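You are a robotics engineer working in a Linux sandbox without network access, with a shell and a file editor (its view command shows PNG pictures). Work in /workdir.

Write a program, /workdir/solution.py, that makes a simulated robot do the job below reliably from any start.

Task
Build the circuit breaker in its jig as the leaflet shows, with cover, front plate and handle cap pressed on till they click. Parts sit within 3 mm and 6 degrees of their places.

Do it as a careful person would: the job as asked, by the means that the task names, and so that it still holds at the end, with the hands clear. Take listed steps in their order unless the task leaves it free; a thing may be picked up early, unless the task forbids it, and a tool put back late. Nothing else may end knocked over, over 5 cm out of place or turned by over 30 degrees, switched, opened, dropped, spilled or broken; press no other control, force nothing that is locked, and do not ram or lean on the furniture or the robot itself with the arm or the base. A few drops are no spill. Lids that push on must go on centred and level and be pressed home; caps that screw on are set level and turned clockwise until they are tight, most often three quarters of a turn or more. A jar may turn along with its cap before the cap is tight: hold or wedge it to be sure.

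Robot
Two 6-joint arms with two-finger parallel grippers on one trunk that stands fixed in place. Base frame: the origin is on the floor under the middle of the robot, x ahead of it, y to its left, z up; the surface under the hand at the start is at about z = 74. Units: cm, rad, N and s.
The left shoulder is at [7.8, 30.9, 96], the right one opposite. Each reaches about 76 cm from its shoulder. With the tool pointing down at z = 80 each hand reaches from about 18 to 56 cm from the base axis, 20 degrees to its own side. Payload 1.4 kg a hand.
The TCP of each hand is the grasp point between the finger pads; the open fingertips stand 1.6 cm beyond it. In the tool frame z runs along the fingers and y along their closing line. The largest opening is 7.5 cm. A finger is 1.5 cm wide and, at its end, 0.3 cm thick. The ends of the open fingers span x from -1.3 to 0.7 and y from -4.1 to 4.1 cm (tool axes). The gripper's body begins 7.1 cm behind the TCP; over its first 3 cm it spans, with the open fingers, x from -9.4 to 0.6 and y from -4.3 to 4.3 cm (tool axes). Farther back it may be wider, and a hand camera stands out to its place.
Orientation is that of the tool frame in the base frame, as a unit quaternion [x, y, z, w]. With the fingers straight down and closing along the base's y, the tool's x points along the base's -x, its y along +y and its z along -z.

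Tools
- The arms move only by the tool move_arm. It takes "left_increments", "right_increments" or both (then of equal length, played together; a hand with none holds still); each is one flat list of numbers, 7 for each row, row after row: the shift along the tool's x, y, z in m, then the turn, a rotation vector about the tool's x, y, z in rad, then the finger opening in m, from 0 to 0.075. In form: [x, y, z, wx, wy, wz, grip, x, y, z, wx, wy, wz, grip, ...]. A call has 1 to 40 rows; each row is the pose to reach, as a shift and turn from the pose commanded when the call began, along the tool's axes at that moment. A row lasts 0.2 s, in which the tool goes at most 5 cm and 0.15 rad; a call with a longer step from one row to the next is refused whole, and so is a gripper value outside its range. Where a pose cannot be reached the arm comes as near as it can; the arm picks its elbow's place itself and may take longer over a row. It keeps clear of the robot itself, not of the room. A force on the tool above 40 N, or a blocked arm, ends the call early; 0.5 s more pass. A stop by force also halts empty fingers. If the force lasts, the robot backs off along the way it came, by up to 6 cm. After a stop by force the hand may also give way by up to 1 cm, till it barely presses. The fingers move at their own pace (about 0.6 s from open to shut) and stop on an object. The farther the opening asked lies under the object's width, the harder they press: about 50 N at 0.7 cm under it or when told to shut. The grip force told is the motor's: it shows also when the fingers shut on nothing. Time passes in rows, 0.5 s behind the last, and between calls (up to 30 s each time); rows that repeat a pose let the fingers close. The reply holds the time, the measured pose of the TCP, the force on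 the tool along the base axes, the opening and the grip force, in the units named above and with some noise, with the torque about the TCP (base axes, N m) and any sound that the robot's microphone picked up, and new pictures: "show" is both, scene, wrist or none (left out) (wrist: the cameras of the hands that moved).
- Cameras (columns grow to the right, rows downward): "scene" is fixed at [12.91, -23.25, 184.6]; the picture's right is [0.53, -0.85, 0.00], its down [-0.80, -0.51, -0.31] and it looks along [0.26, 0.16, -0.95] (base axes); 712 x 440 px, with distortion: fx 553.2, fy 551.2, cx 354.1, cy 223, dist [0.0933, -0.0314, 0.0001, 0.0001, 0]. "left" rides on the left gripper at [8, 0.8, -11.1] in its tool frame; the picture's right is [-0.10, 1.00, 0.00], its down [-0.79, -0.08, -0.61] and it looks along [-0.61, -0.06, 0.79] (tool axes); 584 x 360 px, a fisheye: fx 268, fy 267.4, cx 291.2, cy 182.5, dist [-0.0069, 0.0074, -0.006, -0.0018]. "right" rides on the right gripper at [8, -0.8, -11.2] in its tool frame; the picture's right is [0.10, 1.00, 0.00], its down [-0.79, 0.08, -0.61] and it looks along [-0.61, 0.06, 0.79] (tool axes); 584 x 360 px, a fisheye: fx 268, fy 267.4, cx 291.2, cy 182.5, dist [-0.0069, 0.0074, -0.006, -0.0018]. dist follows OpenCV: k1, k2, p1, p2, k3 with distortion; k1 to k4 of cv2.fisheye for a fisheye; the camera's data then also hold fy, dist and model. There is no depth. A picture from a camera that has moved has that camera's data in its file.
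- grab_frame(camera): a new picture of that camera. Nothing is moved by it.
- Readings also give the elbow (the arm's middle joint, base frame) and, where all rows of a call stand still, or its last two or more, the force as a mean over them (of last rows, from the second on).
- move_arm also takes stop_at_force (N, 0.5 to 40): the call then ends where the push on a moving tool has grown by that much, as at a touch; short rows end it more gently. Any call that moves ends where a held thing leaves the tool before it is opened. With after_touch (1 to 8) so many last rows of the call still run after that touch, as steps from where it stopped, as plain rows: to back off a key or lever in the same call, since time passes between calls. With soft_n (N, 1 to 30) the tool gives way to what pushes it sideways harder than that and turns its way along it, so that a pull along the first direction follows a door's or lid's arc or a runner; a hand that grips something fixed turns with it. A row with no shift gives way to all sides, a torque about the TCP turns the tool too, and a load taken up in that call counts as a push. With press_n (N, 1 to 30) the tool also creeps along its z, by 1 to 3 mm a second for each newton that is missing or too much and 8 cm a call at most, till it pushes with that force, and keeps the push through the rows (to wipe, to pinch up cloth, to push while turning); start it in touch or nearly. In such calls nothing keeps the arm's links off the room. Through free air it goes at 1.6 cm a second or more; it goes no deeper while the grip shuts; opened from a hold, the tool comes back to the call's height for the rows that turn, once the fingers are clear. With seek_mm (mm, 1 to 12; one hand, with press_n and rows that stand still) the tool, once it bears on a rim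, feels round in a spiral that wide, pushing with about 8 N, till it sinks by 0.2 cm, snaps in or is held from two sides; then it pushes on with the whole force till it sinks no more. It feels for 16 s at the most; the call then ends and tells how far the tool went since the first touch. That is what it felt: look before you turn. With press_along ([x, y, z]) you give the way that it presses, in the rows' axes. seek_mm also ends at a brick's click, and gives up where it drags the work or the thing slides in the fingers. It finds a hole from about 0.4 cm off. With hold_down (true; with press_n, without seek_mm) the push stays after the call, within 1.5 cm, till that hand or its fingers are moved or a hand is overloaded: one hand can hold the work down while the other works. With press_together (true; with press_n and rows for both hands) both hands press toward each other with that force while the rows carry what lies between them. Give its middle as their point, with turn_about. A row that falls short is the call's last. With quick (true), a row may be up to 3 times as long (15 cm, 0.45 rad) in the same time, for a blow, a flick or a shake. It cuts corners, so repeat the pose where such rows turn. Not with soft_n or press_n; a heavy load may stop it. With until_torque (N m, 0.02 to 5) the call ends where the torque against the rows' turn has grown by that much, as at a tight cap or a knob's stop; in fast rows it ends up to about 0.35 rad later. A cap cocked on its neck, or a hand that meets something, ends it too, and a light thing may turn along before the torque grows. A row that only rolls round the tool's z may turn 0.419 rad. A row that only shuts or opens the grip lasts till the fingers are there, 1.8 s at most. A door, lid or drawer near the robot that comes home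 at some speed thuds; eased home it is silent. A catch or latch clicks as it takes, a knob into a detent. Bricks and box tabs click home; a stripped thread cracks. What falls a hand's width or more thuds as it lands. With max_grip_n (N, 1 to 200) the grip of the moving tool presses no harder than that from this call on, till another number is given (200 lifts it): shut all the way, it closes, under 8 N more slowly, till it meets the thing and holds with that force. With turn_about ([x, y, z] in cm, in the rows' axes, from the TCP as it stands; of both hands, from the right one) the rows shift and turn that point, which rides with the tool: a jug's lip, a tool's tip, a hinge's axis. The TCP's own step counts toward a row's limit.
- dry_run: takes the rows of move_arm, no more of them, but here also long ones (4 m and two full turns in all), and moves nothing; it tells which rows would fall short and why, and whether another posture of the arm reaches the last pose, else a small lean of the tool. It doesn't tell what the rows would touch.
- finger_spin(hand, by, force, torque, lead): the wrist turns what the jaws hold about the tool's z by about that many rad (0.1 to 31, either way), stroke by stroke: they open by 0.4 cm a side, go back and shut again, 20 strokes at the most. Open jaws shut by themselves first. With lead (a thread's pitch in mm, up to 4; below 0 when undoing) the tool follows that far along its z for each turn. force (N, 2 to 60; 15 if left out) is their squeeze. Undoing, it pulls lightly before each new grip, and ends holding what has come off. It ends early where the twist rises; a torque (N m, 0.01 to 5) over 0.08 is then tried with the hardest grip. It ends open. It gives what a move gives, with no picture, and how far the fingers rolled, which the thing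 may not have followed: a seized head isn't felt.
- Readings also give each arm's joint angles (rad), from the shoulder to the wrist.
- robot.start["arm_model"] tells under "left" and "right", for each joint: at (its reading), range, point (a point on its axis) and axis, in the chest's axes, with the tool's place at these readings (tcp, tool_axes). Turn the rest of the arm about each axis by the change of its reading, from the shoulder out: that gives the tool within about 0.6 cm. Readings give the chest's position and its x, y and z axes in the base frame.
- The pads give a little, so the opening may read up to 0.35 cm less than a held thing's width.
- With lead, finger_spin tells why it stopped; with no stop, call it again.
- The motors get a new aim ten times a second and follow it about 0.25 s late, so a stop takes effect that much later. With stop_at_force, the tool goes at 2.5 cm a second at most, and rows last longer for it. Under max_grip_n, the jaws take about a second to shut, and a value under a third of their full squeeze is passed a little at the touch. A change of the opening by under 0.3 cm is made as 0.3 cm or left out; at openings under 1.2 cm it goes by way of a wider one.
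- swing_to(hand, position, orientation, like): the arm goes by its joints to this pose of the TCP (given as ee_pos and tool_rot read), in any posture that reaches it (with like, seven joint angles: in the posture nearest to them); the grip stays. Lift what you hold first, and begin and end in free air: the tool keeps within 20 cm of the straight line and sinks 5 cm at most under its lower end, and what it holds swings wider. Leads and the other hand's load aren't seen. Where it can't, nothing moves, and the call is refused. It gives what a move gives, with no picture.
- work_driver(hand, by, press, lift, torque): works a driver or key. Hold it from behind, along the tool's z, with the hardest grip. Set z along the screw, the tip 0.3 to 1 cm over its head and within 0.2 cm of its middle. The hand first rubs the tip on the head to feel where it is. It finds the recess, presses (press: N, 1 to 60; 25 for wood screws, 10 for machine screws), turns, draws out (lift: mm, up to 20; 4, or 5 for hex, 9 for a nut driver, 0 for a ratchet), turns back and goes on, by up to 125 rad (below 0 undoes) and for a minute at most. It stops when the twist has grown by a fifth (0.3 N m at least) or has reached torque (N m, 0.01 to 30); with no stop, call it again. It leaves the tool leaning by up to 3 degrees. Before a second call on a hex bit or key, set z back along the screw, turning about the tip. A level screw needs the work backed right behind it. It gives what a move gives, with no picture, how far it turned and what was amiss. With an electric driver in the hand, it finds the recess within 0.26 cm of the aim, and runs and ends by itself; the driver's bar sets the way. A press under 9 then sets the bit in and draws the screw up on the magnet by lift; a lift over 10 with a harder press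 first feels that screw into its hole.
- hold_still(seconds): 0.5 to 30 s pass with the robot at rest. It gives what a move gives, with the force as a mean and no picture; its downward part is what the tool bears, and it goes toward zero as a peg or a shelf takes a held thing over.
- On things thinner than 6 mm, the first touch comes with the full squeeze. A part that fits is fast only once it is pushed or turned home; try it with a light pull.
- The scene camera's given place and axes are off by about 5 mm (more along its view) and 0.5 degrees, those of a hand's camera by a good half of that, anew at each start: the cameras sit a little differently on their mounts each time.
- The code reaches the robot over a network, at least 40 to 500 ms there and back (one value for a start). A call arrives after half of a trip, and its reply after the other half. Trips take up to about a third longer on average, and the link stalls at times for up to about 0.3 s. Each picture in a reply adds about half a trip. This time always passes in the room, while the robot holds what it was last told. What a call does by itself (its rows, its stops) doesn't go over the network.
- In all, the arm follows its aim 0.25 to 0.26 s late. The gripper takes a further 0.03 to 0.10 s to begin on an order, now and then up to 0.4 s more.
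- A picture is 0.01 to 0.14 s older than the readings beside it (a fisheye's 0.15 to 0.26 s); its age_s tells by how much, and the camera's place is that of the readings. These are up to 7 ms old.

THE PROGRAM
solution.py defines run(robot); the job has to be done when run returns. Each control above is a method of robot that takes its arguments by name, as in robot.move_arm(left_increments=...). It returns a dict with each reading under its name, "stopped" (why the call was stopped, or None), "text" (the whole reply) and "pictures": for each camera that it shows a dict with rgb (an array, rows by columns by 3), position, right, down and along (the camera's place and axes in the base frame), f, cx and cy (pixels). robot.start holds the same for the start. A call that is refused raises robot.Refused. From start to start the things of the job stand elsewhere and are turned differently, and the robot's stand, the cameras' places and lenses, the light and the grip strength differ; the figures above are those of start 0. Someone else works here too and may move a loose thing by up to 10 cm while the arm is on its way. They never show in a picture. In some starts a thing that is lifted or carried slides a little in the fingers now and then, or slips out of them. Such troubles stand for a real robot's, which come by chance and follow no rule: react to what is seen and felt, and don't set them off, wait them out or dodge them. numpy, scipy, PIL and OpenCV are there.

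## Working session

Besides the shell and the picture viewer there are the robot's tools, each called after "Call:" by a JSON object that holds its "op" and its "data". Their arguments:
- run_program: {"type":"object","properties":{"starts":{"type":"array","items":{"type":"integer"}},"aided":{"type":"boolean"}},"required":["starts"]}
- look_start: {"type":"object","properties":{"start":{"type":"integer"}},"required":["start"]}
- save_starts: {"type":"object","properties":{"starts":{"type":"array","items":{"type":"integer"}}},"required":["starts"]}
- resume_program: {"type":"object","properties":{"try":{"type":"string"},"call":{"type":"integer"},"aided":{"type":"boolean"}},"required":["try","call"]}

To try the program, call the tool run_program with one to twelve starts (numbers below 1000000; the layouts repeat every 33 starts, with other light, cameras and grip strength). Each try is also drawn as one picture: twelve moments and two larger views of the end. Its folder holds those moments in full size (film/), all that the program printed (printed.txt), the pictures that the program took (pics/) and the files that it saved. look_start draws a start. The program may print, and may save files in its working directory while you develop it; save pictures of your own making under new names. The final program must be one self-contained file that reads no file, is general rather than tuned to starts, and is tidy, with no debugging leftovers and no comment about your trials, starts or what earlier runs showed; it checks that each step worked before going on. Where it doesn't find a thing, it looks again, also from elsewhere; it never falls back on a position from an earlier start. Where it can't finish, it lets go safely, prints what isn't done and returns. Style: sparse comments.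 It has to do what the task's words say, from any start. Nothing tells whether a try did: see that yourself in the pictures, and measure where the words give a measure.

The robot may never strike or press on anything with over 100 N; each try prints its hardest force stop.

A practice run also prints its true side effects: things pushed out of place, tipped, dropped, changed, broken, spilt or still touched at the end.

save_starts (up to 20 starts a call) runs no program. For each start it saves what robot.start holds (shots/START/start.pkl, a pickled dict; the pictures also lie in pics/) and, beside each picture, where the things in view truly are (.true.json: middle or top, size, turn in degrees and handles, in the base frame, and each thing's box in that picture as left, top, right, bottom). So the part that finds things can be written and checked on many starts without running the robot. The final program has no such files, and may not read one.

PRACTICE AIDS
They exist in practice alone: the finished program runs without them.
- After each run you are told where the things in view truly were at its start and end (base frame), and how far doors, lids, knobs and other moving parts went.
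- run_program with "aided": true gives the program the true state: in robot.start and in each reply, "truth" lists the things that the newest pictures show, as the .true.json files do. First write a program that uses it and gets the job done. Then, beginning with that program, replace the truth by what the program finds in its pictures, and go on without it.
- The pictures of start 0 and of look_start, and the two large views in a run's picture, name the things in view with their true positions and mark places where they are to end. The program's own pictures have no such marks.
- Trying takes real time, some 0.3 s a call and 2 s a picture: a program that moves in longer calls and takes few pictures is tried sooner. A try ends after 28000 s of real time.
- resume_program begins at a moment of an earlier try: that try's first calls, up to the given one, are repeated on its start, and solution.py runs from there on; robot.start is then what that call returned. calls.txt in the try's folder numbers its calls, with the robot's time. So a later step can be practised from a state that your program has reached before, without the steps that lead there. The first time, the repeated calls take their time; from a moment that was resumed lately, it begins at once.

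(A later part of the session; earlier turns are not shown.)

```bash
cd /workdir && cat src/i_find.py src/j_plan.py
```

```text
# ---------------------------------------------------------------- finding things

SURVEY = {'right': [(30, -48), (54, -46), (58, -20), (31, -18)], 'left': [(31, 10), (58, 10), (54, 36), (30, 36)]}


def grounded(view, shape, t, rest=np.eye(4)):
    """The place on the table, on the same line of sight."""
    eye, middle = view.place[:3, 3], apply(t, shape.centre)
    level = turn(EZ, heading(t @ inv(rest))) @ rest
    height = TABLE + apply(rest, shape.centre)[2]
    return shifted(level, eye + (middle - eye) * (height - eye[2]) / (middle[2] - eye[2]) - apply(level, shape.centre))


def find_mount(arm, views):
    """Corrects the camera's place on the hand from the outline of the fingers."""
    shifts = []
    for view in views:
        view.place = arm.told_mount
        fit = Fit(view, [(hand(round(view.opening, 1), 'black'), np.eye(4))], 0, np.r_[[0.3] * 3, [0.006] * 3],
                  (10, 8, 6, 4, 3, 2), pose(view.place[:3, 3]))
        shifts.append(untwist(fit.place))
    arm.mount = inv(twist(np.median(shifts, 0))) @ arm.told_mount


def sight_jig(world, view, near, reach):
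    view.arm.locate(view)
    hidden = world.scene(view, world.things)
    near = grounded(view, JIG.shape, search(view, JIG.shape, [near], reach, hidden)[0][1])
    near = search(view, JIG.shape, [shifted(near, EZ * z) @ turn(EZ, a) for a in (-8, 0, 8) for z in (-2, 0, 2)], 2, hidden)[0][1]
    fit = Fit(view, [(JIG.shape, near)] + hidden, 0, (2, 2, 2, 0.08, 0.08, 0.08), (8, 6, 4, 3, 2, 2))
    if fit.score > 0.6 and fit.seen > 300:
        if not world.all(JIG):
            world.things.append(Thing(JIG, grounded(view, JIG.shape, fit.place)))
        world.sightings.append(Sighting(view, world.jig, fit))
        world.solve(6)
        return True


def find_jig(world, views):
    found = []
    for view in views:
        view.arm.locate(view)
        for x, y in itertools.product((38, 54), (-28, -12, 4)):
            score, t = search(view, JIG.shape, [pose((x, y, TABLE))], 10, world.scene(view))[0]
            found.append((score, view, grounded(view, JIG.shape, t)))
    return any(sight_jig(world, view, t, 3) for _, view, t in sorted(found, key=lambda f: -f[0])[:4])


def survey(world):
    """Pictures of the whole table, and of the jig from several sides to learn the errors of the arms."""
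    views = []
    for arm in world.arms[::-1]:
        mine = [v for x, y in SURVEY[arm.side] for v in world.look(arm, (x, y, TABLE), 31)]
        find_mount(arm, mine)
        if not world.all(JIG) and not find_jig(world, mine):
            mine += [v for y in (-30, -10, 10) for v in world.look(arm, (46, y, TABLE), 36, 30)]
            if not find_jig(world, mine):
                raise Trouble('the jig is not to be seen')
        jig = world.jig
        for far, roll, lean in ((28, 0, 0), (24, 80, 0), (22, 0, 20), (24, -80, 0)):
            for view in world.look(arm, jig.middle, far, roll, lean):
                sight_jig(world, view, jig.place, 7)
                mine.append(view)
        views += mine
    return views


CELL = 0.25
GROUND = np.stack(np.meshgrid(np.arange(16, 90, CELL), np.arange(-76, 60, CELL), [TABLE], indexing='ij'), -1)[:, :, 0]


def clutter(world, views, height):
    """For each spot of the table, the share of the views in which something unknown shows there in place of the mat."""
    mat, other, points = np.zeros(GROUND.shape[:2]), np.zeros(GROUND.shape[:2]), GROUND + (0, 0, height)
    for view in views:
        view.arm.locate(view)
        eye, (h, w) = view.place[:3, 3], view.rgb.shape[:2]
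        coarse = np.stack(np.meshgrid(np.arange(0, w, 3), np.arange(0, h, 3)), -1)
        known = (cast(world.scene(view), eye, view.rays(coarse))[3] >= 0).reshape(coarse.shape[:2])
        known = cv2.dilate(known.astype(np.uint8), np.ones((3, 3), np.uint8))
        uv, far = view.pixels(points).reshape(*mat.shape, 2), np.linalg.norm(points - eye, axis=2)
        weight = (view.inside(uv) & (far < 52) & (view.sample(uv / 3, known) == 0)) * (30 / far) ** 4
        r, g, b = np.moveaxis(view.sample(uv) + 6, -1, 0)
        green = (g > 1.28 * r) & (g > 1.08 * b) & (g < 1.6 * b) & (g > 45)
        mat, other = mat + weight * green, other + weight * ~green
    return (other / (mat + other + 0.02)).astype(np.float32), (mat / (mat + other + 0.02)).astype(np.float32)


def find_leaflet(world, views):
    other, mat = clutter(world, views, 0.3)
    u, v = np.meshgrid(np.arange(-52, 53) * CELL, np.arange(-100, 101) * CELL, indexing='ij')
    found = []
    for angle in np.radians(np.arange(-24, 25, 1.0)):
        x, y = u * np.cos(angle) + v * np.sin(angle), np.abs(v * np.cos(angle) - u * np.sin(angle))
        mask = (np.abs(x) < 2) * (y < 21) * np.sign(x) + (x > 0) * (x < 2) * (np.abs(y - 21.3) < 2) * np.sign(21.3 - y) * 3
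        match = cv2.matchTemplate(other - mat, mask.astype(np.float32), cv2.TM_CCORR) / np.abs(mask).sum()
        i, j = np.unravel_index(match.argmax(), match.shape)
        found.append((match[i, j], pose(GROUND[i + 52, j + 100], rot(EZ * angle))))
    score, place = max(found, key=lambda f: f[0])
    if score > 0.45:
        world.things.append(Thing(LEAFLET, place))


def blobs(world, views):
    """Spots on the mat where something stands that is not known yet."""
    other, mat = clutter(world, views, 0.5)
    table = np.zeros(mat.shape, np.uint8)
    plain = cv2.erode((mat > 0.7).astype(np.uint8), np.ones((5, 5), np.uint8))
    if plain.any():
        cv2.fillConvexPoly(table, cv2.convexHull(cv2.findNonZero(plain)), 1)
    inland = cv2.distanceTransform(table, cv2.DIST_L2, 3) * CELL
    other = np.maximum(other * (inland > 1), 0.8 * clutter(world, views, 4)[0] * (inland > 4))
    for leaflet in world.all(LEAFLET):
        x, y, _ = np.moveaxis(apply(inv(leaflet.place), GROUND), -1, 0)
        other *= (x < -0.7) | (np.abs(y) > 23)
    smooth, wide, spots = cv2.GaussianBlur(other, (0, 0), 3), cv2.GaussianBlur(other, (0, 0), 8), []
    smooth += wide
    while len(spots) < 60 and smooth.max() > 0.45:
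        i, j = np.unravel_index(smooth.argmax(), smooth.shape)
        spots.append(GROUND[i, j])
        cv2.circle(smooth, (int(j), int(i)), int(12 + 30 * max(wide[i, j] - 0.6, 0)), 0, -1)
    return spots


def clearest(world, views, point, radius, skip=()):
    probes = point + np.array([(0, 0, 0), (1, 0, 0), (-1, 0, 0), (0, 1, 0), (0, -1, 0)]) * radius * 0.7
    ranks = []
    for view in views:
        eye = view.place[:3, 3]
        far = np.linalg.norm(probes - eye, axis=1)
        clear = view.inside(view.pixels(probes)) & (far < 56)
        if clear.any():
            clear &= cast(world.scene(view, skip), eye, (probes - eye) / far[:, None])[0] > far - 0.5
        ranks.append(clear.mean() ** 2 * 20 / far[0] * (clear.mean() > 0.5))
    return [views[i] for i in np.argsort(ranks)[::-1] if ranks[i] > 0]


def shows(view, paint, point, radius):
    steps = np.linspace(-radius, radius, 41) * view.focal[0] / norm(point - view.place[:3, 3])
    seen = hues(view.sample(view.pixels(point) + np.stack(np.meshgrid(steps, steps), -1)))
    return (np.minimum(misfit(seen, paint, 0), misfit(seen, paint, 1)) < 0.8).mean() * 4 * radius ** 2 > 0.5


def judge(world, thing, views, reach=0.7, skip=()):
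    """How well the views agree with a thing, by colours and by edges, and each view's fit."""
    shape, scores, fits = thing.kind.shape, [], []
    for view in views:
        hidden = world.scene(view, [thing, *skip])
        likeness, guess = search(view, shape, [thing.place], reach, hidden)[0]
        fit = Fit(view, [(shape, thing.place)] + hidden, 0, (0.6, 0.6, 0.15, 0.008, 0.008, 0.15), (4, 3, 2, 2), guess=guess)
        scores.append(likeness + fit.score)
        fits.append(fit)
    return np.mean(scores), fits


def recognise(world, views, kind, spot, reach, rests, skip=()):
    """The best reading of what stands at a spot as a thing of this kind: (score, thing, sightings)."""
    shape, best, tried = kind.shape, (0, None, []), []
    views = clearest(world, views, spot + EZ * 1.5, shape.radius, skip)[:3]
    if not any(shows(view, kind.marker, spot + EZ * 1.5, shape.radius + reach / 2) for view in views):
        return best
    for view, rest in itertools.product(views[:2], rests):
        poses = [turn(EZ, a) @ rest for a in range(0, 360, 15)]
        poses = [shifted(t, spot - apply(t, shape.centre) * (1, 1, 0)) for t in poses]
        found = search(view, shape, poses, reach, world.scene(view, skip))
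        for likeness, t in found[:6]:
            t = grounded(view, shape, t, rest)
            if likeness > max(found[0][0] - 0.2, best[0] - 1.25, 0.1) and not any(alike(kind, t, u, 1.2, 0.4) for u in tried):
                tried.append(t)
                thing = Thing(kind, t)
                thing.local = grounded(view, shape, judge(world, thing, [view], 0.3, skip)[1][0].place, rest)
                score, fits = judge(world, thing, views, 1.0, skip)
                if score > best[0]:
                    best = score, thing, [Sighting(v, thing, f) for v, f in zip(views, fits) if f.score > 0.5]
        if not tried and rest is rests[-1]:
            break
    return best


def alike(kind, a, b, length, angle):
    steps = untwist(inv(a) @ b @ np.array(kind.turns))
    return ((np.linalg.norm(steps[:, :3], axis=1) < length) & (np.linalg.norm(steps[:, 3:], axis=1) < angle)).any()


def observe(world, view, things, farthest=36):
    """Adds what the view tells about these things to the calibration."""
    view.arm.locate(view)
    for thing in things:
        if norm(thing.middle - view.place[:3, 3]) < farthest and view.inside(view.pixels(thing.middle))[0]:
            fit = world.fit(view, thing)
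            if fit.score > 0.6 and fit.seen > 12:
                world.sightings.append(Sighting(view, thing, fit))


def footprint(thing):
    return cv2.convexHull(apply(thing.place, thing.kind.shape.points)[:, :2].astype(np.float32))


def overlap(a, b):
    return cv2.intersectConvexConvex(footprint(a), footprint(b))[0] > 0.25 * min(cv2.contourArea(footprint(t)) for t in (a, b))


def missing(world):
    held = [arm.held.kind for arm in world.arms if arm.held]
    return [k for k in [RACK] + ORDER if len(world.all(k)) + held.count(k) < k.count]


def detect(world, views, fallen=False):
    """Finds the things that are still missing in these views."""
    for least in (1.2, 1.0, 0.85):
        kinds = [k for k in missing(world) if k is not BARRIER or fallen]
        if not kinds:
            return
        found = []
        for spot, kind in itertools.product(blobs(world, views), kinds):
            rests = kind.rests if fallen or kind is CAP else kind.rests[:1]
            found.append(recognise(world, views, FULL_RACK if kind is RACK else kind, spot, 1.5 + kind.shape.radius * 0.4, rests))
        for score, thing, sightings in sorted(found, key=lambda f: -f[0]):
            if thing and thing.kind is FULL_RACK:
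                thing.kind = RACK
            if score > least and thing.kind in missing(world) and not any(
                    overlap(thing, t) for t in world.things if t.kind is not LEAFLET):
                world.things.append(thing)
                world.sightings += sightings
                if thing.kind is RACK:
                    slots = turn(EZ, 180 * (abs(heading(thing.place)) > 90))
                    world.things += [Thing(BARRIER, slots @ seat, thing) for seat in RACK.seats]
        world.solve(3)


def take_stock(world):
    views = survey(world)
    find_leaflet(world, views)
    detect(world, views)
    for _ in range(2):
        world.sightings = [s for s in world.sightings if s.thing.kind is JIG]
        for view in views:
            observe(world, view, [t for t in world.things if t.kind not in (JIG, LEAFLET) and not t.host])
        world.solve(3)
    return views


# ---------------------------------------------------------------- planning a move

PAD = np.array([(x, 0, z) for z in np.arange(1.58, -0.8, -0.1) for x in np.arange(0.55, finger_at(z)[1], -0.1)])
LEANS = [*range(-180, 180, 10), -45, -35, 35, 45]
SPREADS = (0.3, 0.9, 1.5, 2.2)
BENCH = pose((50, 0, TABLE + 20))
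DICE = np.random.default_rng(0)


class Grasps:
    """The ways to hold a kind of part: the tool's poses in the part's frame. Askew, they only serve to fetch it nearer."""

    def __init__(self, kind, askew=0):
        found, self.kind = [], kind
        for n, (axes, reluctance, *bounds) in enumerate(kind.holds):
            lo, hi = np.reshape(bounds, (3, 2)).T
            for axis, lean, flip in itertools.product(map('xy'.index, axes), LEANS, (0, 180)):
                tool = turn(EZ, 90 * (1 - axis)) @ turn(EY, lean) @ DOWN @ turn(EZ, flip)
                ticks = [np.linspace(a, b, 2 * int((b - a) / 1.2) + 3) for a, b in zip(lo, hi)]
                ticks[axis], ticks[2] = [(lo[axis] + hi[axis]) / 2], np.arange(hi[2] - 0.1, lo[2], -0.2)
                tips = np.array(list(itertools.product(*ticks)))
                tools = shifted(np.tile(tool, (len(tips), 1, 1)), tips - 1.63 * tool[:3, 2])
                pads = apply(tools, PAD)
                on = ((pads > lo) & (pads < hi)).all(2)
                area = on.sum(1) * 0.01 + 1e-9
                middle = (pads * on[..., None]).sum(1) * 0.01 / area[:, None]
                cost = reluctance + 1.2 / area + 0.3 * np.linalg.norm((middle - kind.balance)[:, :2], axis=1)
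                width, across = (hi - lo)[[axis, 1 - axis]]
                span = width + min(across, 3) * abs(np.sin(np.radians(askew)))
                for i in np.flatnonzero((area > 0.7) & (on[:, -len(PAD) // 8:].mean(1) < 0.2)):
                    slant = pose(middle[i]) @ turn(EZ, askew) @ pose(-middle[i])
                    found.append((slant @ tools[i], width, span, cost[i] + abs(askew) / 10, hash((n, axis, lean, flip))))
        self.poses, self.width, self.span, self.cost, self.family = map(np.array, zip(*found))

    @functools.lru_cache(None)
    def lying(self, rest):
        """How much wider than the part the fingers may open round it as it lies (0: they don't fit), and the gap under them."""
        place = BENCH @ self.kind.rests[rest]
        relief, tools, (spread, gap) = Relief([(self.kind.shape, place, 0)]), place @ self.poses, np.zeros((2, len(self.cost)))
        i = np.flatnonzero((tools[:, 2, 2] < -0.3) & (np.abs(tools[:, 2, 1]) < 0.1))
        gap[i] = relief.gap(tools[i], np.minimum(self.span[i] + SPREADS[0] + 0.2, OPEN))
        i = np.flatnonzero(gap > 0.2)
        for more in SPREADS[1:]:
            i = i[relief.gap(tools[i], np.minimum(self.span[i] + more + 0.2, OPEN)) > 0.2]
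            spread[i] = more
        return spread, gap

    def usable(self, rest):
        return self.lying(rest)[0] > 0

    def fitting(self, place, relief, i):
        """For the grasps i of a part that lies there: the cost of how tight it is, and the opening to come with."""
        tools, (own, gap) = place @ self.poses[i], self.lying(rest_of(self.kind, place))
        spread, left = np.zeros(len(i)), np.flatnonzero(own[i] > 0)
        for more in SPREADS:
            left = left[(own[i[left]] >= more) & (relief.gap(tools[left], np.minimum(self.span[i[left]] + more, OPEN)) > 0.2)]
            spread[left] = more
        cost = np.where(spread > 0.5, 0.5 / np.maximum(spread, 0.5) ** 2, np.inf) + 2 * np.maximum(0.6 - gap[i], 0)
        return cost, np.minimum(self.span[i] + spread, OPEN)

    def leaders(self, cost, each=1):
        """The cheapest grasps of each family."""
        order = np.argsort(cost)[:np.isfinite(cost).sum()]
        return np.array([i for f in np.unique(self.family[order]) for i in order[self.family[order] == f][:each]], int)


grasps_of = functools.lru_cache(None)(Grasps)


def rest_of(kind, place):
    return int(np.argmax([rest[2, :3] @ place[2, :3] for rest in kind.rests]))


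def strain(arm, tools, rise, fussy=1.0):
    """What it costs to work at these poses and up to that far over them."""
    room = np.minimum(arm.room(tools), arm.room(shifted(tools, EZ * rise)))
    lean = tilt(tools @ DOWN)
    return np.where(room > 0.03, fussy * ((lean / 45) ** 2 + (lean / 60) ** 6) + 0.03 / np.maximum(room, 0.03), np.inf)


class Plan:
    """One move of a part with one hand: to its seat (goal in the jig, with a drop) or to a spot on the table."""

    def __init__(self, cost, thing, arm=None, grasps=None, i=0, opening=0, goal=None, drop=None):
        self.cost, self.thing, self.arm, self.opening, self.goal, self.drop = cost, thing, arm, opening, goal, drop
        if grasps:
            self.grasp, self.width, self.span = grasps.poses[i], grasps.width[i], grasps.span[i]
            self.grasps, self.family = grasps, grasps.family[i]

    def shun(self):
        self.grasps.cost[self.grasps.family == self.family] += 0.6


def cheapest(plans):
    return min(plans, key=lambda plan: plan.cost)


def seatings(world, kind, seat):
    """For each arm and each way round: (arm, goal, cost of each grasp, how far each must let the part drop)."""
    grasps, relief, found = grasps_of(kind), world.relief(), []
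    for goal, arm in itertools.product(seat @ np.array(kind.turns), world.arms):
        tools = world.jig.place @ goal @ grasps.poses
        cost, drop = np.full((2, len(tools)), np.inf)
        i = np.flatnonzero(grasps.usable(0))
        cost[i] = grasps.cost[i] + strain(arm, tools[i], kind.gates[0, 0] + 3, 2)
        i = i[np.isfinite(cost[i])]
        drop[i] = np.maximum(0.15 - relief.gap(tools[i], grasps.width[i] + 0.5), 0)
        i = i[drop[i] <= kind.drop]
        worst = np.minimum(*[relief.gap(tools[i] @ pose(EX * s), grasps.width[i] + 0.5) for s in (-0.25, 0.25)])
        cost[i] += 2 * np.clip(0.4 - worst - kind.drop, 0, 0.6)
        found.append((arm, goal, np.where(drop <= kind.drop, cost + drop, np.inf), drop))
    return found


def takings(world, thing, grasps, relief):
    """The cost of each grasp for each arm where the thing lies, and the openings."""
    i = np.flatnonzero(grasps.usable(rest_of(thing.kind, thing.place)))
    cost, opening = np.full((2, len(grasps.cost)), np.inf), np.zeros(len(grasps.cost))
    cost[:, i] = [strain(arm, thing.place @ grasps.poses[i], 2.5) for arm in world.arms]
    i = np.flatnonzero(np.isfinite(cost).any(0))
    tight, opening[i] = grasps.fitting(thing.place, relief, i)
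    cost[:, i] += tight
    return dict(zip(world.arms, cost)), opening


def direct(world, thing, seated):
    grasps, plans = grasps_of(thing.kind), []
    taken, opening = takings(world, thing, grasps, world.relief([thing]))
    for arm, goal, cost, drop in seated:
        i = np.argmin(cost + taken[arm])
        plans.append(Plan(cost[i] + taken[arm][i], thing, arm, grasps, i, opening[i], goal, drop[i]))
    return cheapest(plans)


def free_spots(kind, relief):
    clear = cv2.distanceTransform((relief.fine[::5, ::5] <= TABLE).astype(np.uint8), cv2.DIST_L2, 3) / 2
    x, y = np.indices(clear.shape) / 2 + Relief.CORNER[:, None, None]
    merit = np.minimum(clear - norm(np.ptp(kind.shape.points, axis=0)[:2]) / 2, 4) - np.hypot(x - 40, y / 2) / 50
    merit[(x < 25) | (x > 56) | (np.abs(y) > 45)], spots = -9, []
    while len(spots) < 16 and merit.max() > 0.6:
        i = np.unravel_index(merit.argmax(), merit.shape)
        spots.append(np.array([x[i], y[i], TABLE]))
        merit[np.hypot(x - x[i], y - y[i]) < 8] = -9
    return spots


def relay(world, thing, seated=(), rest=0, askew=0, skip=()):
    """The best move to a free spot on the table; with seated, the first of the two that bring the part to its seat."""
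    kind, relief = thing.kind, world.relief([thing, *skip])
    grasps, lying = grasps_of(kind, askew), kind.rests[rest]
    taken, opening = takings(world, thing, grasps, relief)
    over = np.cross(lying[:3, :3] @ thing.place[2, :3], EZ)  # a part that is turned over is left to fall the last bit
    tipped = pose(r=rot(over * 0.25)) @ lying
    tipped = shifted(tipped, -EZ * apply(tipped, kind.shape.points)[:, 2].min())
    spots = np.array([shifted(turn(EZ, a), spot) @ pose(-apply(lying, kind.shape.centre) * (1, 1, 0))
                      for spot in free_spots(kind, relief) for a in range(0, 360, 15)]).reshape(-1, 4, 4)

    def legs(ways, options, posture, each):
        found = [(arm, ways.leaders(np.where(ways.usable(rest), cost, np.inf), each), cost) for arm, cost in options]
        return [(arm, ways, posture, i, cost[i] + strain(arm, spots[:, None] @ posture @ ways.poses[i], 2.5))
                for arm, i, cost in found if len(i)]

    def checked(found, k):
        results = []
        for arm, ways, posture, i, cost in found:
            few = np.argsort(cost[k])[:8]
            total = cost[k, few] + ways.fitting(spots[k] @ posture, relief, i[few])[0]
            results.append((total.min(), arm, i[few[total.argmin()]]))
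        return min(results, key=lambda r: r[0])

    best = Plan(np.inf, thing)
    first = len(spots) and legs(grasps, [(arm, cost + grasps.cost) for arm, cost in taken.items()], tipped, 2)
    second = first and legs(grasps_of(kind), [(arm, cost) for arm, _, cost, _ in seated], lying, 1)
    if not first or seated and not second:
        return best
    far = np.linalg.norm(spots[:, :3, 3] - thing.place[:3, 3], axis=1)
    extra = 1 + (far / 100 if seated else DICE.random(len(spots)) + 9 * (far < 8))
    bound = extra + 0.5 * np.min([leg[-1].min(1) for leg in first], 0) + np.min([leg[-1].min(1) for leg in second] or [0], 0)
    for k in np.argsort(bound)[:60]:
        if bound[k] < best.cost:
            cost, arm, i = checked(first, k)
            total = extra[k] + 0.5 * cost + (checked(second, k)[0] if seated else 0)
            if total < best.cost:
                best = Plan(total, thing, arm, grasps, i, opening[i], spots[k] @ tipped)
    return best


def detour(world, thing, seated):
    """A move to a spot from where the part can be brought to its seat in two more; else one that rights it a little."""
    kind, best = thing.kind, Plan(np.inf, thing)
    rests = [k for k in np.argsort([-rest[2, 2] for rest in kind.rests]) if kind.rests[k][2, 2] > thing.place[2, 2] - 0.1]
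    for rest in rests:
        for _ in range(6):
            plan = relay(world, thing, rest=rest)
            if np.isinf(plan.cost):
                break
            plan.cost += min(relay(world, Thing(kind, plan.goal), seated, skip=[thing]).cost, 20)
            best = cheapest([best, plan])
            if best.cost < 6:
                return best
    return best


def plan_move(world, things, seat):
    """The next move that brings one of these parts nearer to the seat."""
    seated = seatings(world, things[0].kind, seat)
    if not np.isfinite([cost for _, _, cost, _ in seated]).any():
        raise Trouble('its place cannot be reached')
    best = cheapest(direct(world, thing, seated) for thing in things)
    for askew, enough in ((0, 3.2), (15, 7), (-15, 7), (30, 12), (-30, 12)):
        if best.cost > enough:
            best = cheapest([best] + [relay(world, thing, seated, 0, askew) for thing in things])
    for thing in things:
        if best.cost > 7:
            best = cheapest([best, detour(world, thing, seated)])
        others = [t for t in world.loose() if t is not thing and norm(t.middle - thing.middle) < 20]
        for other in sorted(others, key=lambda t: norm(t.middle - thing.middle)):
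            if np.isinf(best.cost) and any(np.isfinite(relay(world, thing, seated, 0, a, [other]).cost) for a in (0, 15, -15)):
                best = relay(world, other, rest=rest_of(other.kind, other.place))
    if np.isinf(best.cost):
        raise Trouble('it cannot be taken hold of where it lies')
    return best
```

```bash
cd /workdir && cat src/k_close.py src/l_work.py
```

```text
# ---------------------------------------------------------------- close looks

def line_of_sight(view, fit):
    sight = apply(fit.place, fit.focus) - view.place[:3, 3]
    return sight / norm(sight)


def levelled(view, fit, like):
    """How far to move a fit along its line of sight to the height of `like`: a part's size tells its distance poorly."""
    sight = line_of_sight(view, fit)
    return sight * (apply(like, fit.focus) - apply(fit.place, fit.focus))[2] / sight[2]


def sight(world, view, thing, place, reach):
    """The thing near that place, as a close picture shows it: (score, place)."""
    shape, hidden = thing.kind.shape, world.scene(view, [thing])
    middle = pose(apply(place, shape.centre))
    poses = [middle @ turn(EZ, a) @ inv(middle) @ place for a in (0, -10, 10, -20, 20)]
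    likeness, guess = search(view, shape, poses, reach, hidden)[0]
    fit = Fit(view, [(shape, place)] + hidden, 0, (2, 2, 0.25, 0.004, 0.004, 0.3), (6, 4, 3, 2, 2, 2), guess=guess)
    say('   sight %.2f+%.2f' % (likeness, fit.score), (fit.place - place)[:3, 3], '%.1f' % heading(fit.place @ inv(place)))
    return likeness + fit.score, shifted(fit.place, levelled(view, fit, place))


def confirm(world, view, thing):
    """Corrects the place of a part from a close picture."""
    score, place = sight(world, view, thing, thing.place, 0.8 if thing.host else 1.5)
    if score < 1.0:
        raise Trouble('the %s is not where it was' % thing.kind.name, thing.middle)
    thing.local = inv(thing.host.place) @ place if thing.host else place


def intruder(world, view, point, radius, own=None):
    """Whether something that is not known stands near a point."""
    spots = [spot for spot in blobs(world, [view]) if norm((spot - point)[:2]) < radius]
    return any(not own or cv2.pointPolygonTest(footprint(own), tuple(spot[:2]), True) < -1 for spot in spots)


def lettering(view, kind, place):
    """How well the top of a part matches its label, read upright."""
    text, width = kind.label
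    ink = cv2.putText(np.zeros((120, 300), np.uint8), text, (20, 90), cv2.FONT_HERSHEY_SIMPLEX, 3, 255, 13)
    x, y, w, h = cv2.boundingRect(ink)
    ink = cv2.resize(ink[y:y + h, x:x + w], (int(width / 0.04), 15), interpolation=cv2.INTER_AREA)
    ink = cv2.GaussianBlur(np.pad(ink, 3).astype(np.float32), (0, 0), 1.2)
    x, y = np.meshgrid(np.arange(0.6, -0.61, -0.04), np.arange(1, -1.01, -0.04), indexing='ij')
    top = np.stack([x, y, 0 * x + kind.shape.hi[2]], -1)
    seen = view.sample(view.pixels(apply(place, top)).reshape(*x.shape, 2))[..., 0]
    return np.abs(cv2.matchTemplate(seen, ink, cv2.TM_CCOEFF_NORMED)).max()


def socket(world, view, thing, place):
    """Above 0 if the picture shows a socket in the foot of the cap so placed, below 0 if it shows none."""
    x, y = np.meshgrid(np.linspace(-0.2, 0.2, 3), [-0.25, 0, 0.25, -0.85, -0.75, 0.75, 0.85])
    points, eye = apply(place, np.stack([x, y, 0 * x], -1).reshape(-1, 3)), view.place[:3, 3]
    far = np.linalg.norm(points - eye, axis=1)
    rays = (points - eye) / far[:, None]
    if rays[4] @ place[:3, 2] < 0.3 or (cast(world.scene(view, [thing]), eye, rays)[0] < far).any():
        return 0
    red = view.sample(view.pixels(points)[None])[0, :, 0]
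    return np.clip((0.8 - np.median(red[:9]) / np.median(red[9:])) * 8, -1.5, 1.5)


def examine(world, thing):
    """Settles which way round a part stands that looks much the same when turned."""
    kind, evidence = thing.kind, np.zeros(len(thing.kind.twins))
    for arm, bearing in itertools.product(world.nearest_arms(thing.middle), (0, 90, -90, 45, -45)):
        for view in world.look(arm, thing.middle, 16, 0, 25 if kind is CAP else 10, bearing):
            if kind is TOGGLE:
                evidence += [8 * sight(world, view, thing, way, 1.5)[0] for way in thing.place @ kind.twins]
                continue
            confirm(world, view, thing)
            evidence += [10 * lettering(view, kind, way) if kind.label else socket(world, view, thing, way)
                         for way in thing.place @ kind.twins]
        say('   examine', kind.name, evidence)
        if np.diff(np.sort(evidence))[-1] > 1:
            break
    thing.local, thing.sure = thing.local @ kind.twins[evidence.argmax()], True


def look_again(world, spot):
    """Forgets the loose parts round a spot that are no longer there, and finds them anew."""
    spot, views = np.r_[spot[:2], TABLE], []
    for arm, (far, lean, bearing) in itertools.product(world.nearest_arms(spot), ((30, 0, 0), (26, 10, 60), (26, 10, -60))):
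        if len(views) < 3:
            views += world.look(arm, spot, far, 0, lean, bearing)
    for thing in world.loose():
        seeing = clearest(world, views, thing.middle, thing.kind.shape.radius, [thing])[:3]
        if seeing and norm(thing.middle - spot) < 18:
            score, fits = judge(world, thing, seeing, 1.0)
            say('   still there?', thing.kind.name, thing.middle, '%.2f' % score)
            if score < 1.0 or norm(thing.middle[:2] - spot[:2]) < 1:
                world.things.remove(thing)
    for fallen in (False, True):
        detect(world, views, fallen)
    say('   looked again; missing', [k.name for k in missing(world)])


def look_everywhere(world):
    """Looks over the whole table for what is missing, from other places each time."""
    views = [view for arm in world.arms for spot in SURVEY[arm.side]
             for view in world.look(arm, np.r_[spot + DICE.uniform(-5, 5, 2), TABLE], 28, DICE.uniform(-40, 40))]
    for fallen in (False, True):
        detect(world, views, fallen)
    say('   looked everywhere; missing', [k.name for k in missing(world)])


class Held(Thing):
    """A part in the fingers; its place is given in the tool's frame."""

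    def __init__(self, world, arm, thing, guess):
        super().__init__(thing.kind, guess)
        self.width, self.bias, view = arm.opening, np.zeros(3), arm.picture()
        fit = self.fit(world, view, (0.4, 0.05, 0.3, 0.003, 0.006, 0.006))
        shift = 0.6 * levelled(view, fit, thing.place)
        self.local, self.bias, self.score = inv(view.tool) @ shifted(fit.place, shift), shift @ view.tool[:3, :3], fit.score
        off = untwist(self.local @ inv(guess))
        say('   held %.2f' % fit.score, off[:3], np.degrees(off[3:]), 'bias %.2f' % self.bias[2])

    def fit(self, world, view, spread, guess=None):
        shapes = [(self.kind.shape, view.tool @ shifted(self.local, -self.bias))] + world.scene(view, [self])
        return Fit(view, shapes, 0, spread, (8, 6, 4, 3, 2, 2), view.tool, guess)

    def update(self, world, view):
        """Follows the part if it has slid in the fingers. Gives the line of sight to it."""
        shape, spread = self.kind.shape, (0.3, 0.03, 0.3, 0.003, 0.05, 0.006)
        fit = self.fit(world, view, spread)
        if fit.score < 0.8 * self.score:
            poses = [view.tool @ turn(EY, a) @ self.local for a in (0, -10, 10, -20, 20, -35, 35)]
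            others = [self.fit(world, view, (1, 0.03, 1, 0.003, 0.5, 0.006), guess)
                      for _, guess in search(view, shape, poses, 1.5, world.scene(view, [self]))[:3]]
            fit = max([fit] + [other for other in others if other.score > fit.score + 0.1], key=lambda f: f.score)
        sight, seen = line_of_sight(view, fit) @ view.tool[:3, :3], shifted(inv(view.tool) @ fit.place, self.bias)
        shifts = apply(seen, shape.marks) - apply(self.local, shape.marks)
        moved = (np.cross(shifts, sight) ** 2).sum(1).mean()
        trust, step = moved / (moved + 0.2 ** 2), apply(seen, fit.focus) - apply(self.local, fit.focus)
        off = untwist(seen @ inv(self.local))
        say('   hand %.2f' % fit.score, off[:3], np.degrees(off[3:]), 'moved %.2f' % np.sqrt(moved))
        if fit.score > 0.3:
            seen = shifted(seen, -(1 - trust) * sight * (step @ sight))
            self.local = self.local @ twist(untwist(inv(self.local) @ seen) * (0.5 + 0.5 * trust))
        return view.tool[:3, :3] @ sight


def find_seat(world, view, kind, goal):
    """Where the picture puts a place in the jig."""
    jig, reaches = world.jig, (6, 4, 3, 2, 2, 2)
    shapes, frame = [(JIG.shape, jig.place)] + world.scene(view, [jig]), pose((jig.place @ goal)[:3, 3])
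    fit = Fit(view, shapes, 0, (0.3, 0.3, 0.2, 0.004, 0.004, 0.008), reaches, frame)
    if fit.score < 0.6:
        fit = max([fit] + [Fit(view, shapes, 0, (0.6, 0.6, 0.3, 0.006, 0.006, 0.012), reaches, frame, shifted(jig.place, 0.45 * d))
                           for d in (EX, -EX, EY, -EY)], key=lambda f: f.score)
    place = fit.place if fit.score > 0.4 else jig.place
    off = untwist(inv(goal) @ inv(jig.place) @ fit.place @ goal)
    say('   jig %.2f %d' % (fit.score, fit.seen), off[:3], np.degrees(off[3:]))
    for host in world.all(kind.host):
        shapes = [(host.kind.shape, place @ host.local)] + world.scene(view, [host])
        fit = Fit(view, shapes, 0, (0.06, 0.06, 0.002, 0.0002, 0.0002, 0.01), reaches[2:])
        off = untwist(inv(place @ host.kind.seats[0]) @ fit.place)
        say('   host %.2f %d' % (fit.score, fit.seen), off[:3], np.degrees(off[3:]))
        place = (fit.place if fit.score > 0.4 else place @ host.local) @ inv(host.kind.seats[0])
    return place @ goal


def sits(world, view, thing):
    """Whether a part that was let go sits in its place."""
    seat, shape = find_seat(world, view, thing.kind, thing.local), thing.kind.shape
    fit = Fit(view, [(shape, seat)] + world.scene(view, [thing]), 0, (0.3, 0.3, 0.3, 0.05, 0.05, 0.05), (8, 6, 4, 3, 2, 2))
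    place = shifted(fit.place, levelled(view, fit, seat))
    off = untwist(inv(seat) @ place)
    say('   sits %.2f' % fit.score, off[:3], np.degrees(off[3:]), 'by size %.2f' % (fit.place - place)[2, 3])
    good = fit.score > 0.45 and norm(apply(place, fit.focus) - apply(seat, fit.focus)) < 0.3 and norm(off[3:]) < 0.09
    if good:
        thing.local = thing.local @ twist(np.clip(off, -0.12, 0.12) * (1, 1, 0, 0, 0, 1))
    return good


# ---------------------------------------------------------------- taking and putting down

def stand_off(world, plan):
    arm, tool, relief = plan.arm, plan.thing.place @ plan.grasp, world.relief()
    arm.grip = plan.opening
    top = shifted(tool, EZ * (relief.headroom(arm, tool) + 0.7))
    for back in (3, 1.5, 0):
        way = np.array([shifted(top, -tool[:3, 2] * s) for s in np.linspace(0, back, 4)])
        if arm.room(way).min() > 0 and relief.air(arm, way).min() > 0.5:
            break
    return way[-1]


def grab(world, plan):
    arm, thing = plan.arm, plan.thing
    tool = thing.place @ plan.grasp
    for allowed in (0.3, 0.45, 0.6):
        arm.stroke(tool, world.relief().headroom(arm, tool))
        off = untwist(inv(tool) @ arm.tool)
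        say('   at', off[:3], np.degrees(off[3:]), arm.force)
        if arm.tool[2, 3] < tool[2, 3] + 0.8 and norm(arm.learn(0.7, 0.7)) < allowed:
            break
    else:
        raise Trouble('the fingers do not get down round the %s' % thing.kind.name, thing.middle)
    arm.set_grip(0)
    say('   grip %.2f of %.2f' % (arm.opening, plan.width))
    if not max(plan.width - 0.4, plan.width / 3) < arm.opening < plan.span + 0.3:
        arm.set_grip(plan.opening)
        raise Trouble('the fingers missed the %s' % thing.kind.name, thing.middle)
    world.things.remove(thing)
    arm.held = Held(world, arm, thing, inv(plan.grasp @ twist(untwist(inv(tool) @ arm.tool) * (1, 0, 1, 0, 1, 0))))


def fetch(world, plan, wary):
    arm, thing = plan.arm, plan.thing
    near = stand_off(world, plan)
    world.travel(arm, shifted(near, EZ * 2), plan.opening)
    arm.rehearse(near)
    view = arm.picture()
    confirm(world, view, thing)
    if wary and intruder(world, view, (thing.place @ plan.grasp)[:3, 3], 7, thing):
        raise Trouble('something stands next to the %s' % thing.kind.name, thing.middle)
    grab(world, plan)


def let_go(world, arm, place, host=None):
    """Opens the fingers as wide as there is room for and takes the hand up. Gives the part and the pose that it was let go at."""
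    held, relief = arm.held, world.relief()
    arm.relax()
    tool = arm.tool
    least = min(relief.gap(tool, held.width), 0) - 0.05
    spreads = list(itertools.takewhile(lambda s: relief.gap(tool, held.width + s + 0.4) > least, np.arange(0.3, 2, 0.2)))
    world.things.append(Thing(held.kind, place, host, True))
    arm.held = None
    arm.set_grip(held.width + max(spreads + [0.6]))
    arm.slide(shifted(arm.tool, EZ * (world.relief().headroom(arm, arm.tool) + 1)), 1.2)
    return world.things[-1], tool


def put_down(world, arm, goal, wary):
    held, kind = arm.held, arm.held.kind
    tool = goal @ inv(held.place)
    near = shifted(tool, EZ * (world.relief().headroom(arm, tool) + 2.5))
    world.travel(arm, shifted(near, EZ * 2))
    arm.rehearse(near)
    view = arm.picture()
    held.update(world, view)
    middle = apply(goal, kind.shape.centre)
    if wary and intruder(world, view, middle, kind.shape.radius + 3):
        raise Trouble('the spot for the %s is not free' % kind.name, middle)
    tool = goal @ inv(held.place)
    if arm.room(tool) < -0.1 or world.relief().gap(tool, held.width) < -0.3:
        tool = shifted(near, -EZ * (apply(near @ held.place, kind.shape.points)[:, 2].min() - TABLE))
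    arm.stroke(shifted(tool, -EZ * 0.6), near[2, 3] - tool[2, 3] - 1)
    place, rest = arm.tool @ held.place, kind.rests[rest_of(kind, goal)]
    say('   down', (place - goal)[:3, 3], arm.force)
    if arm.tool[2, 3] > tool[2, 3] + 0.7:
        raise Trouble('the spot for the %s is not free' % kind.name, middle)
    level = turn(EZ, heading(place @ inv(rest))) @ rest
    let_go(world, arm, shifted(level, (apply(place, kind.balance) - apply(level, kind.balance)) * (1, 1, 0) + EZ * TABLE))


def set_aside(world, arm):
    """Puts what the hand holds on a free spot of the table."""
    kind, relief = arm.held.kind, world.relief()
    rest = kind.rests[rest_of(kind, arm.tool @ arm.held.place)]
    goals = np.array([shifted(turn(EZ, a), spot) @ pose(-apply(rest, kind.shape.centre) * (1, 1, 0)) @ rest
                      for spot in free_spots(kind, relief) for a in range(0, 360, 15)])
    tools = goals @ inv(arm.held.place)
    cost = strain(arm, tools, 4) + np.linalg.norm(tools[:, :3, 3] - arm.tool[:3, 3], axis=1) / 30 + DICE.random(len(tools))
    put_down(world, arm, goals[np.argmin(cost + 9 * np.maximum(0.2 - relief.gap(tools, arm.opening + 1.5), 0))], False)


# ---------------------------------------------------------------- fitting a part in

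class Doubt:
    """How far a part may truly be from where it is believed to be, narrowed down by where it comes to rest."""

    SPOTS = np.array(list(itertools.product(np.arange(-0.48, 0.5, 0.04), repeat=2)))

    def __init__(self, sight):
        self.errors = DICE.standard_t(4, (3000, 3)) * 0.05 + DICE.standard_t(3, (3000, 1)) * 0.1 * sight
        self.short, self.weights = 0.4 * DICE.random(3000) ** 4, np.ones(3000)

    def passing(self, xy, play, blur):
        off = np.abs(xy[..., None, :] + self.errors[:, :2])
        return 0.9 / (1 + np.exp(np.minimum((off - play) / blur, 30))).prod(-1)

    def aim(self, gates):
        return self.SPOTS[np.argmax(self.passing(self.SPOTS, gates[:, 1:].min(0), 0.03) @ self.weights)]

    def through(self, rest, gates, lowest, highest):
        """Takes in where the part came to rest; gives the chance that it has passed these guides."""
        z, free, held_up = rest[2] + self.errors[:, 2], 1, 0.003
        for level, *play in gates:
            passes = self.passing(rest[:2], play, 0.02)
            held_up, free = held_up + free * (1 - passes) * np.exp(-0.5 * ((z - level) / 0.1) ** 2), free * passes
        down = free * np.exp(-0.5 * ((z - np.clip(z, lowest, highest + self.short)) / 0.1) ** 2)
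        self.weights, chance = self.weights * (held_up + down), self.weights @ down
        return chance / self.weights.sum()


def peck(arm, seat, top, levels):
    """Lowers the held part over its seat from level to level, till it is held up. Gives where it has got to."""
    for k, z in enumerate(levels):
        tool = shifted(seat @ inv(arm.held.place), EZ * z)
        if k:
            arm.lower(tool, levels[k - 1] - z)
        else:
            arm.stroke(tool, top - z)
            arm.learn(0.3)
        off = untwist(inv(seat) @ arm.tool @ arm.held.place)
        say('   peck', off[:3], np.degrees(off[3:]), '%.2f' % z, arm.force, arm.clicked)
        if off[2] > z + 0.5:
            break
    return off[:3]


def feel_in(world, plan):
    """Brings the held part down into its seat, a little aside each time that it comes to rest on a rim."""
    arm, held, kind, relief = plan.arm, plan.arm.held, plan.thing.kind, world.relief()
    seat, doubt, arm.clicked = world.jig.place @ plan.goal, None, False
    top = max(relief.headroom(arm, seat @ inv(held.place)), kind.gates[0, 0] + 0.6)
    near = shifted(seat @ inv(held.place), EZ * (top + 0.3))
    world.travel(arm, shifted(near, EZ * 2))
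    arm.rehearse(near)
    for attempt in range(24):
        if attempt % 3 == 1 or not doubt:
            view = arm.picture()
            sight, seen = held.update(world, view), find_seat(world, view, kind, plan.goal)
            seat, doubt = (seat @ twist(untwist(inv(seat) @ seen) / 2), doubt) if doubt else (seen, Doubt(sight @ seen[:3, :3]))
            tool = world.jig.place @ plan.goal @ inv(held.place)
            drop = max(0.1 - relief.gap(tool, held.width + 0.5), 0)
            if drop > kind.drop + 0.3 or arm.room(tool) < -0.1:
                raise Trouble('the %s sits badly in the fingers' % kind.name)
            floor = drop - 0.3 if drop > 0.3 else -0.9
            gates = kind.gates[kind.gates[:, 0] > min(floor + 0.25, kind.gates[0, 0] - 0.01)]
        aim = doubt.aim(gates)
        rest = peck(arm, seat @ pose((*aim, 0)), top, sorted({max(z - 0.9, floor) for z in (*gates[:, 0], 0)}, reverse=True))
        chance = doubt.through(rest + (*aim, 0), gates, -9 if drop else 0, max(drop, 0.3 * kind.clicks))
        say('   aim', aim, 'through %.2f drop %.2f' % (chance, drop))
        if chance > 0.9 or arm.clicked and kind.clicks:
            return
    raise Trouble('the %s does not go in' % kind.name)


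def push(world, arm, tool, width, forces):
    """Presses with the fingertips on the top of a part, over where they held it."""
    opening, back = arm.grip, arm.tool
    arm.set_grip(width - 1.1)
    arm.stroke(shifted(tool, -EZ * (world.relief().gap(tool, arm.grip) + 0.4)), 2.4)
    arm.press(apply(arm.tool, (0.1, 0, 1.6)), forces)
    arm.slide(back, 1.2)
    arm.set_grip(opening)


def insert(world, plan):
    arm, kind = plan.arm, plan.thing.kind
    for again in (True, True, False):
        feel_in(world, plan)
        if kind.clicks and not arm.clicked:
            arm.press(apply(arm.tool @ arm.held.place, kind.shape.centre), FIRM)
        say('   end', untwist(inv(world.jig.place @ plan.goal) @ arm.tool @ arm.held.place)[:3])
        thing, tool = let_go(world, arm, plan.goal, world.jig)
        for _ in range(2):
            if arm.clicked if kind.clicks else sits(world, arm.picture(), thing):
                if kind.clicks: sits(world, arm.picture(), thing)
                return
            say('   DOES NOT SIT')
            push(world, arm, tool, plan.width, FIRM if kind.clicks else (8,))
        if sits(world, arm.picture(), thing) or arm.clicked and kind.clicks:
            break
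        if again:
            plan.thing, plan.grasp, plan.opening = thing, inv(thing.place) @ tool, arm.grip
            grab(world, plan)
    else:
        world.doubts.append('the %s may not sit right' % kind.name)
    if kind.clicks and not arm.clicked:
        world.doubts.append('the %s was not heard to click' % kind.name)


def filled(world, kind, seat):
    return any(t.host is world.jig and norm(t.middle - apply(world.jig.place @ seat, kind.shape.centre)) < 1 for t in world.all(kind))


def empty_hands(world):
    for arm in world.arms:
        if arm.held:
            set_aside(world, arm)


def next_move(world, kind, seat):
    things = [t for t in world.all(kind) if t.host is not world.jig]
    if not things:
        look_everywhere(world)
        raise Trouble('no %s is to be seen' % kind.name)
    for thing in things:
        if not thing.sure:
            examine(world, thing)
    return plan_move(world, things, seat)


def install(world, kind, seat):
    """Brings a part of this kind to its seat, by way of other spots on the table where need be."""
    troubles, spot = 0, None
    for _ in range(16):
        if filled(world, kind, seat):
            return
        mark(world, (kind.name, troubles))
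        plan = None
        try:
            if spot is not None:
                look_again(world, spot)
                spot = None
            empty_hands(world)
            plan = next_move(world, kind, seat)
            say(kind.name, seat[:3, 3], describe(world, plan))
            fetch(world, plan, troubles < 2)
            if plan.drop is None:
                put_down(world, plan.arm, plan.goal, troubles < 2)
            else:
                insert(world, plan)
        except Trouble as trouble:
            say('TROUBLE', trouble)
            troubles, spot = troubles + 1, trouble.spot
            if troubles > 6:
                raise
            if plan:
                plan.shun()
    raise Trouble('the %s cannot be brought to its place' % kind.name)


def clear_away(world):
    for _ in range(4):
        try:
            empty_hands(world)
            for arm in world.arms:
                world.park(arm)
            return
        except Trouble as trouble:
            print('While clearing away:', trouble)


def run(robot):
    world = World(robot)
    steps = [(kind, seat) for kind in ORDER for seat in kind.seats]
    try:
        take_stock(world)
        while steps:
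            install(world, *steps[0])
            steps.pop(0)
    except Trouble as trouble:
        print('Stopped: %s. Not fitted: %s.' % (trouble, ', '.join(kind.name for kind, _ in steps)))
    clear_away(world)
    if world.doubts:
        print('Not sure: %s.' % '; '.join(world.doubts))
    elif not steps:
        print('The circuit breaker is built.')
```

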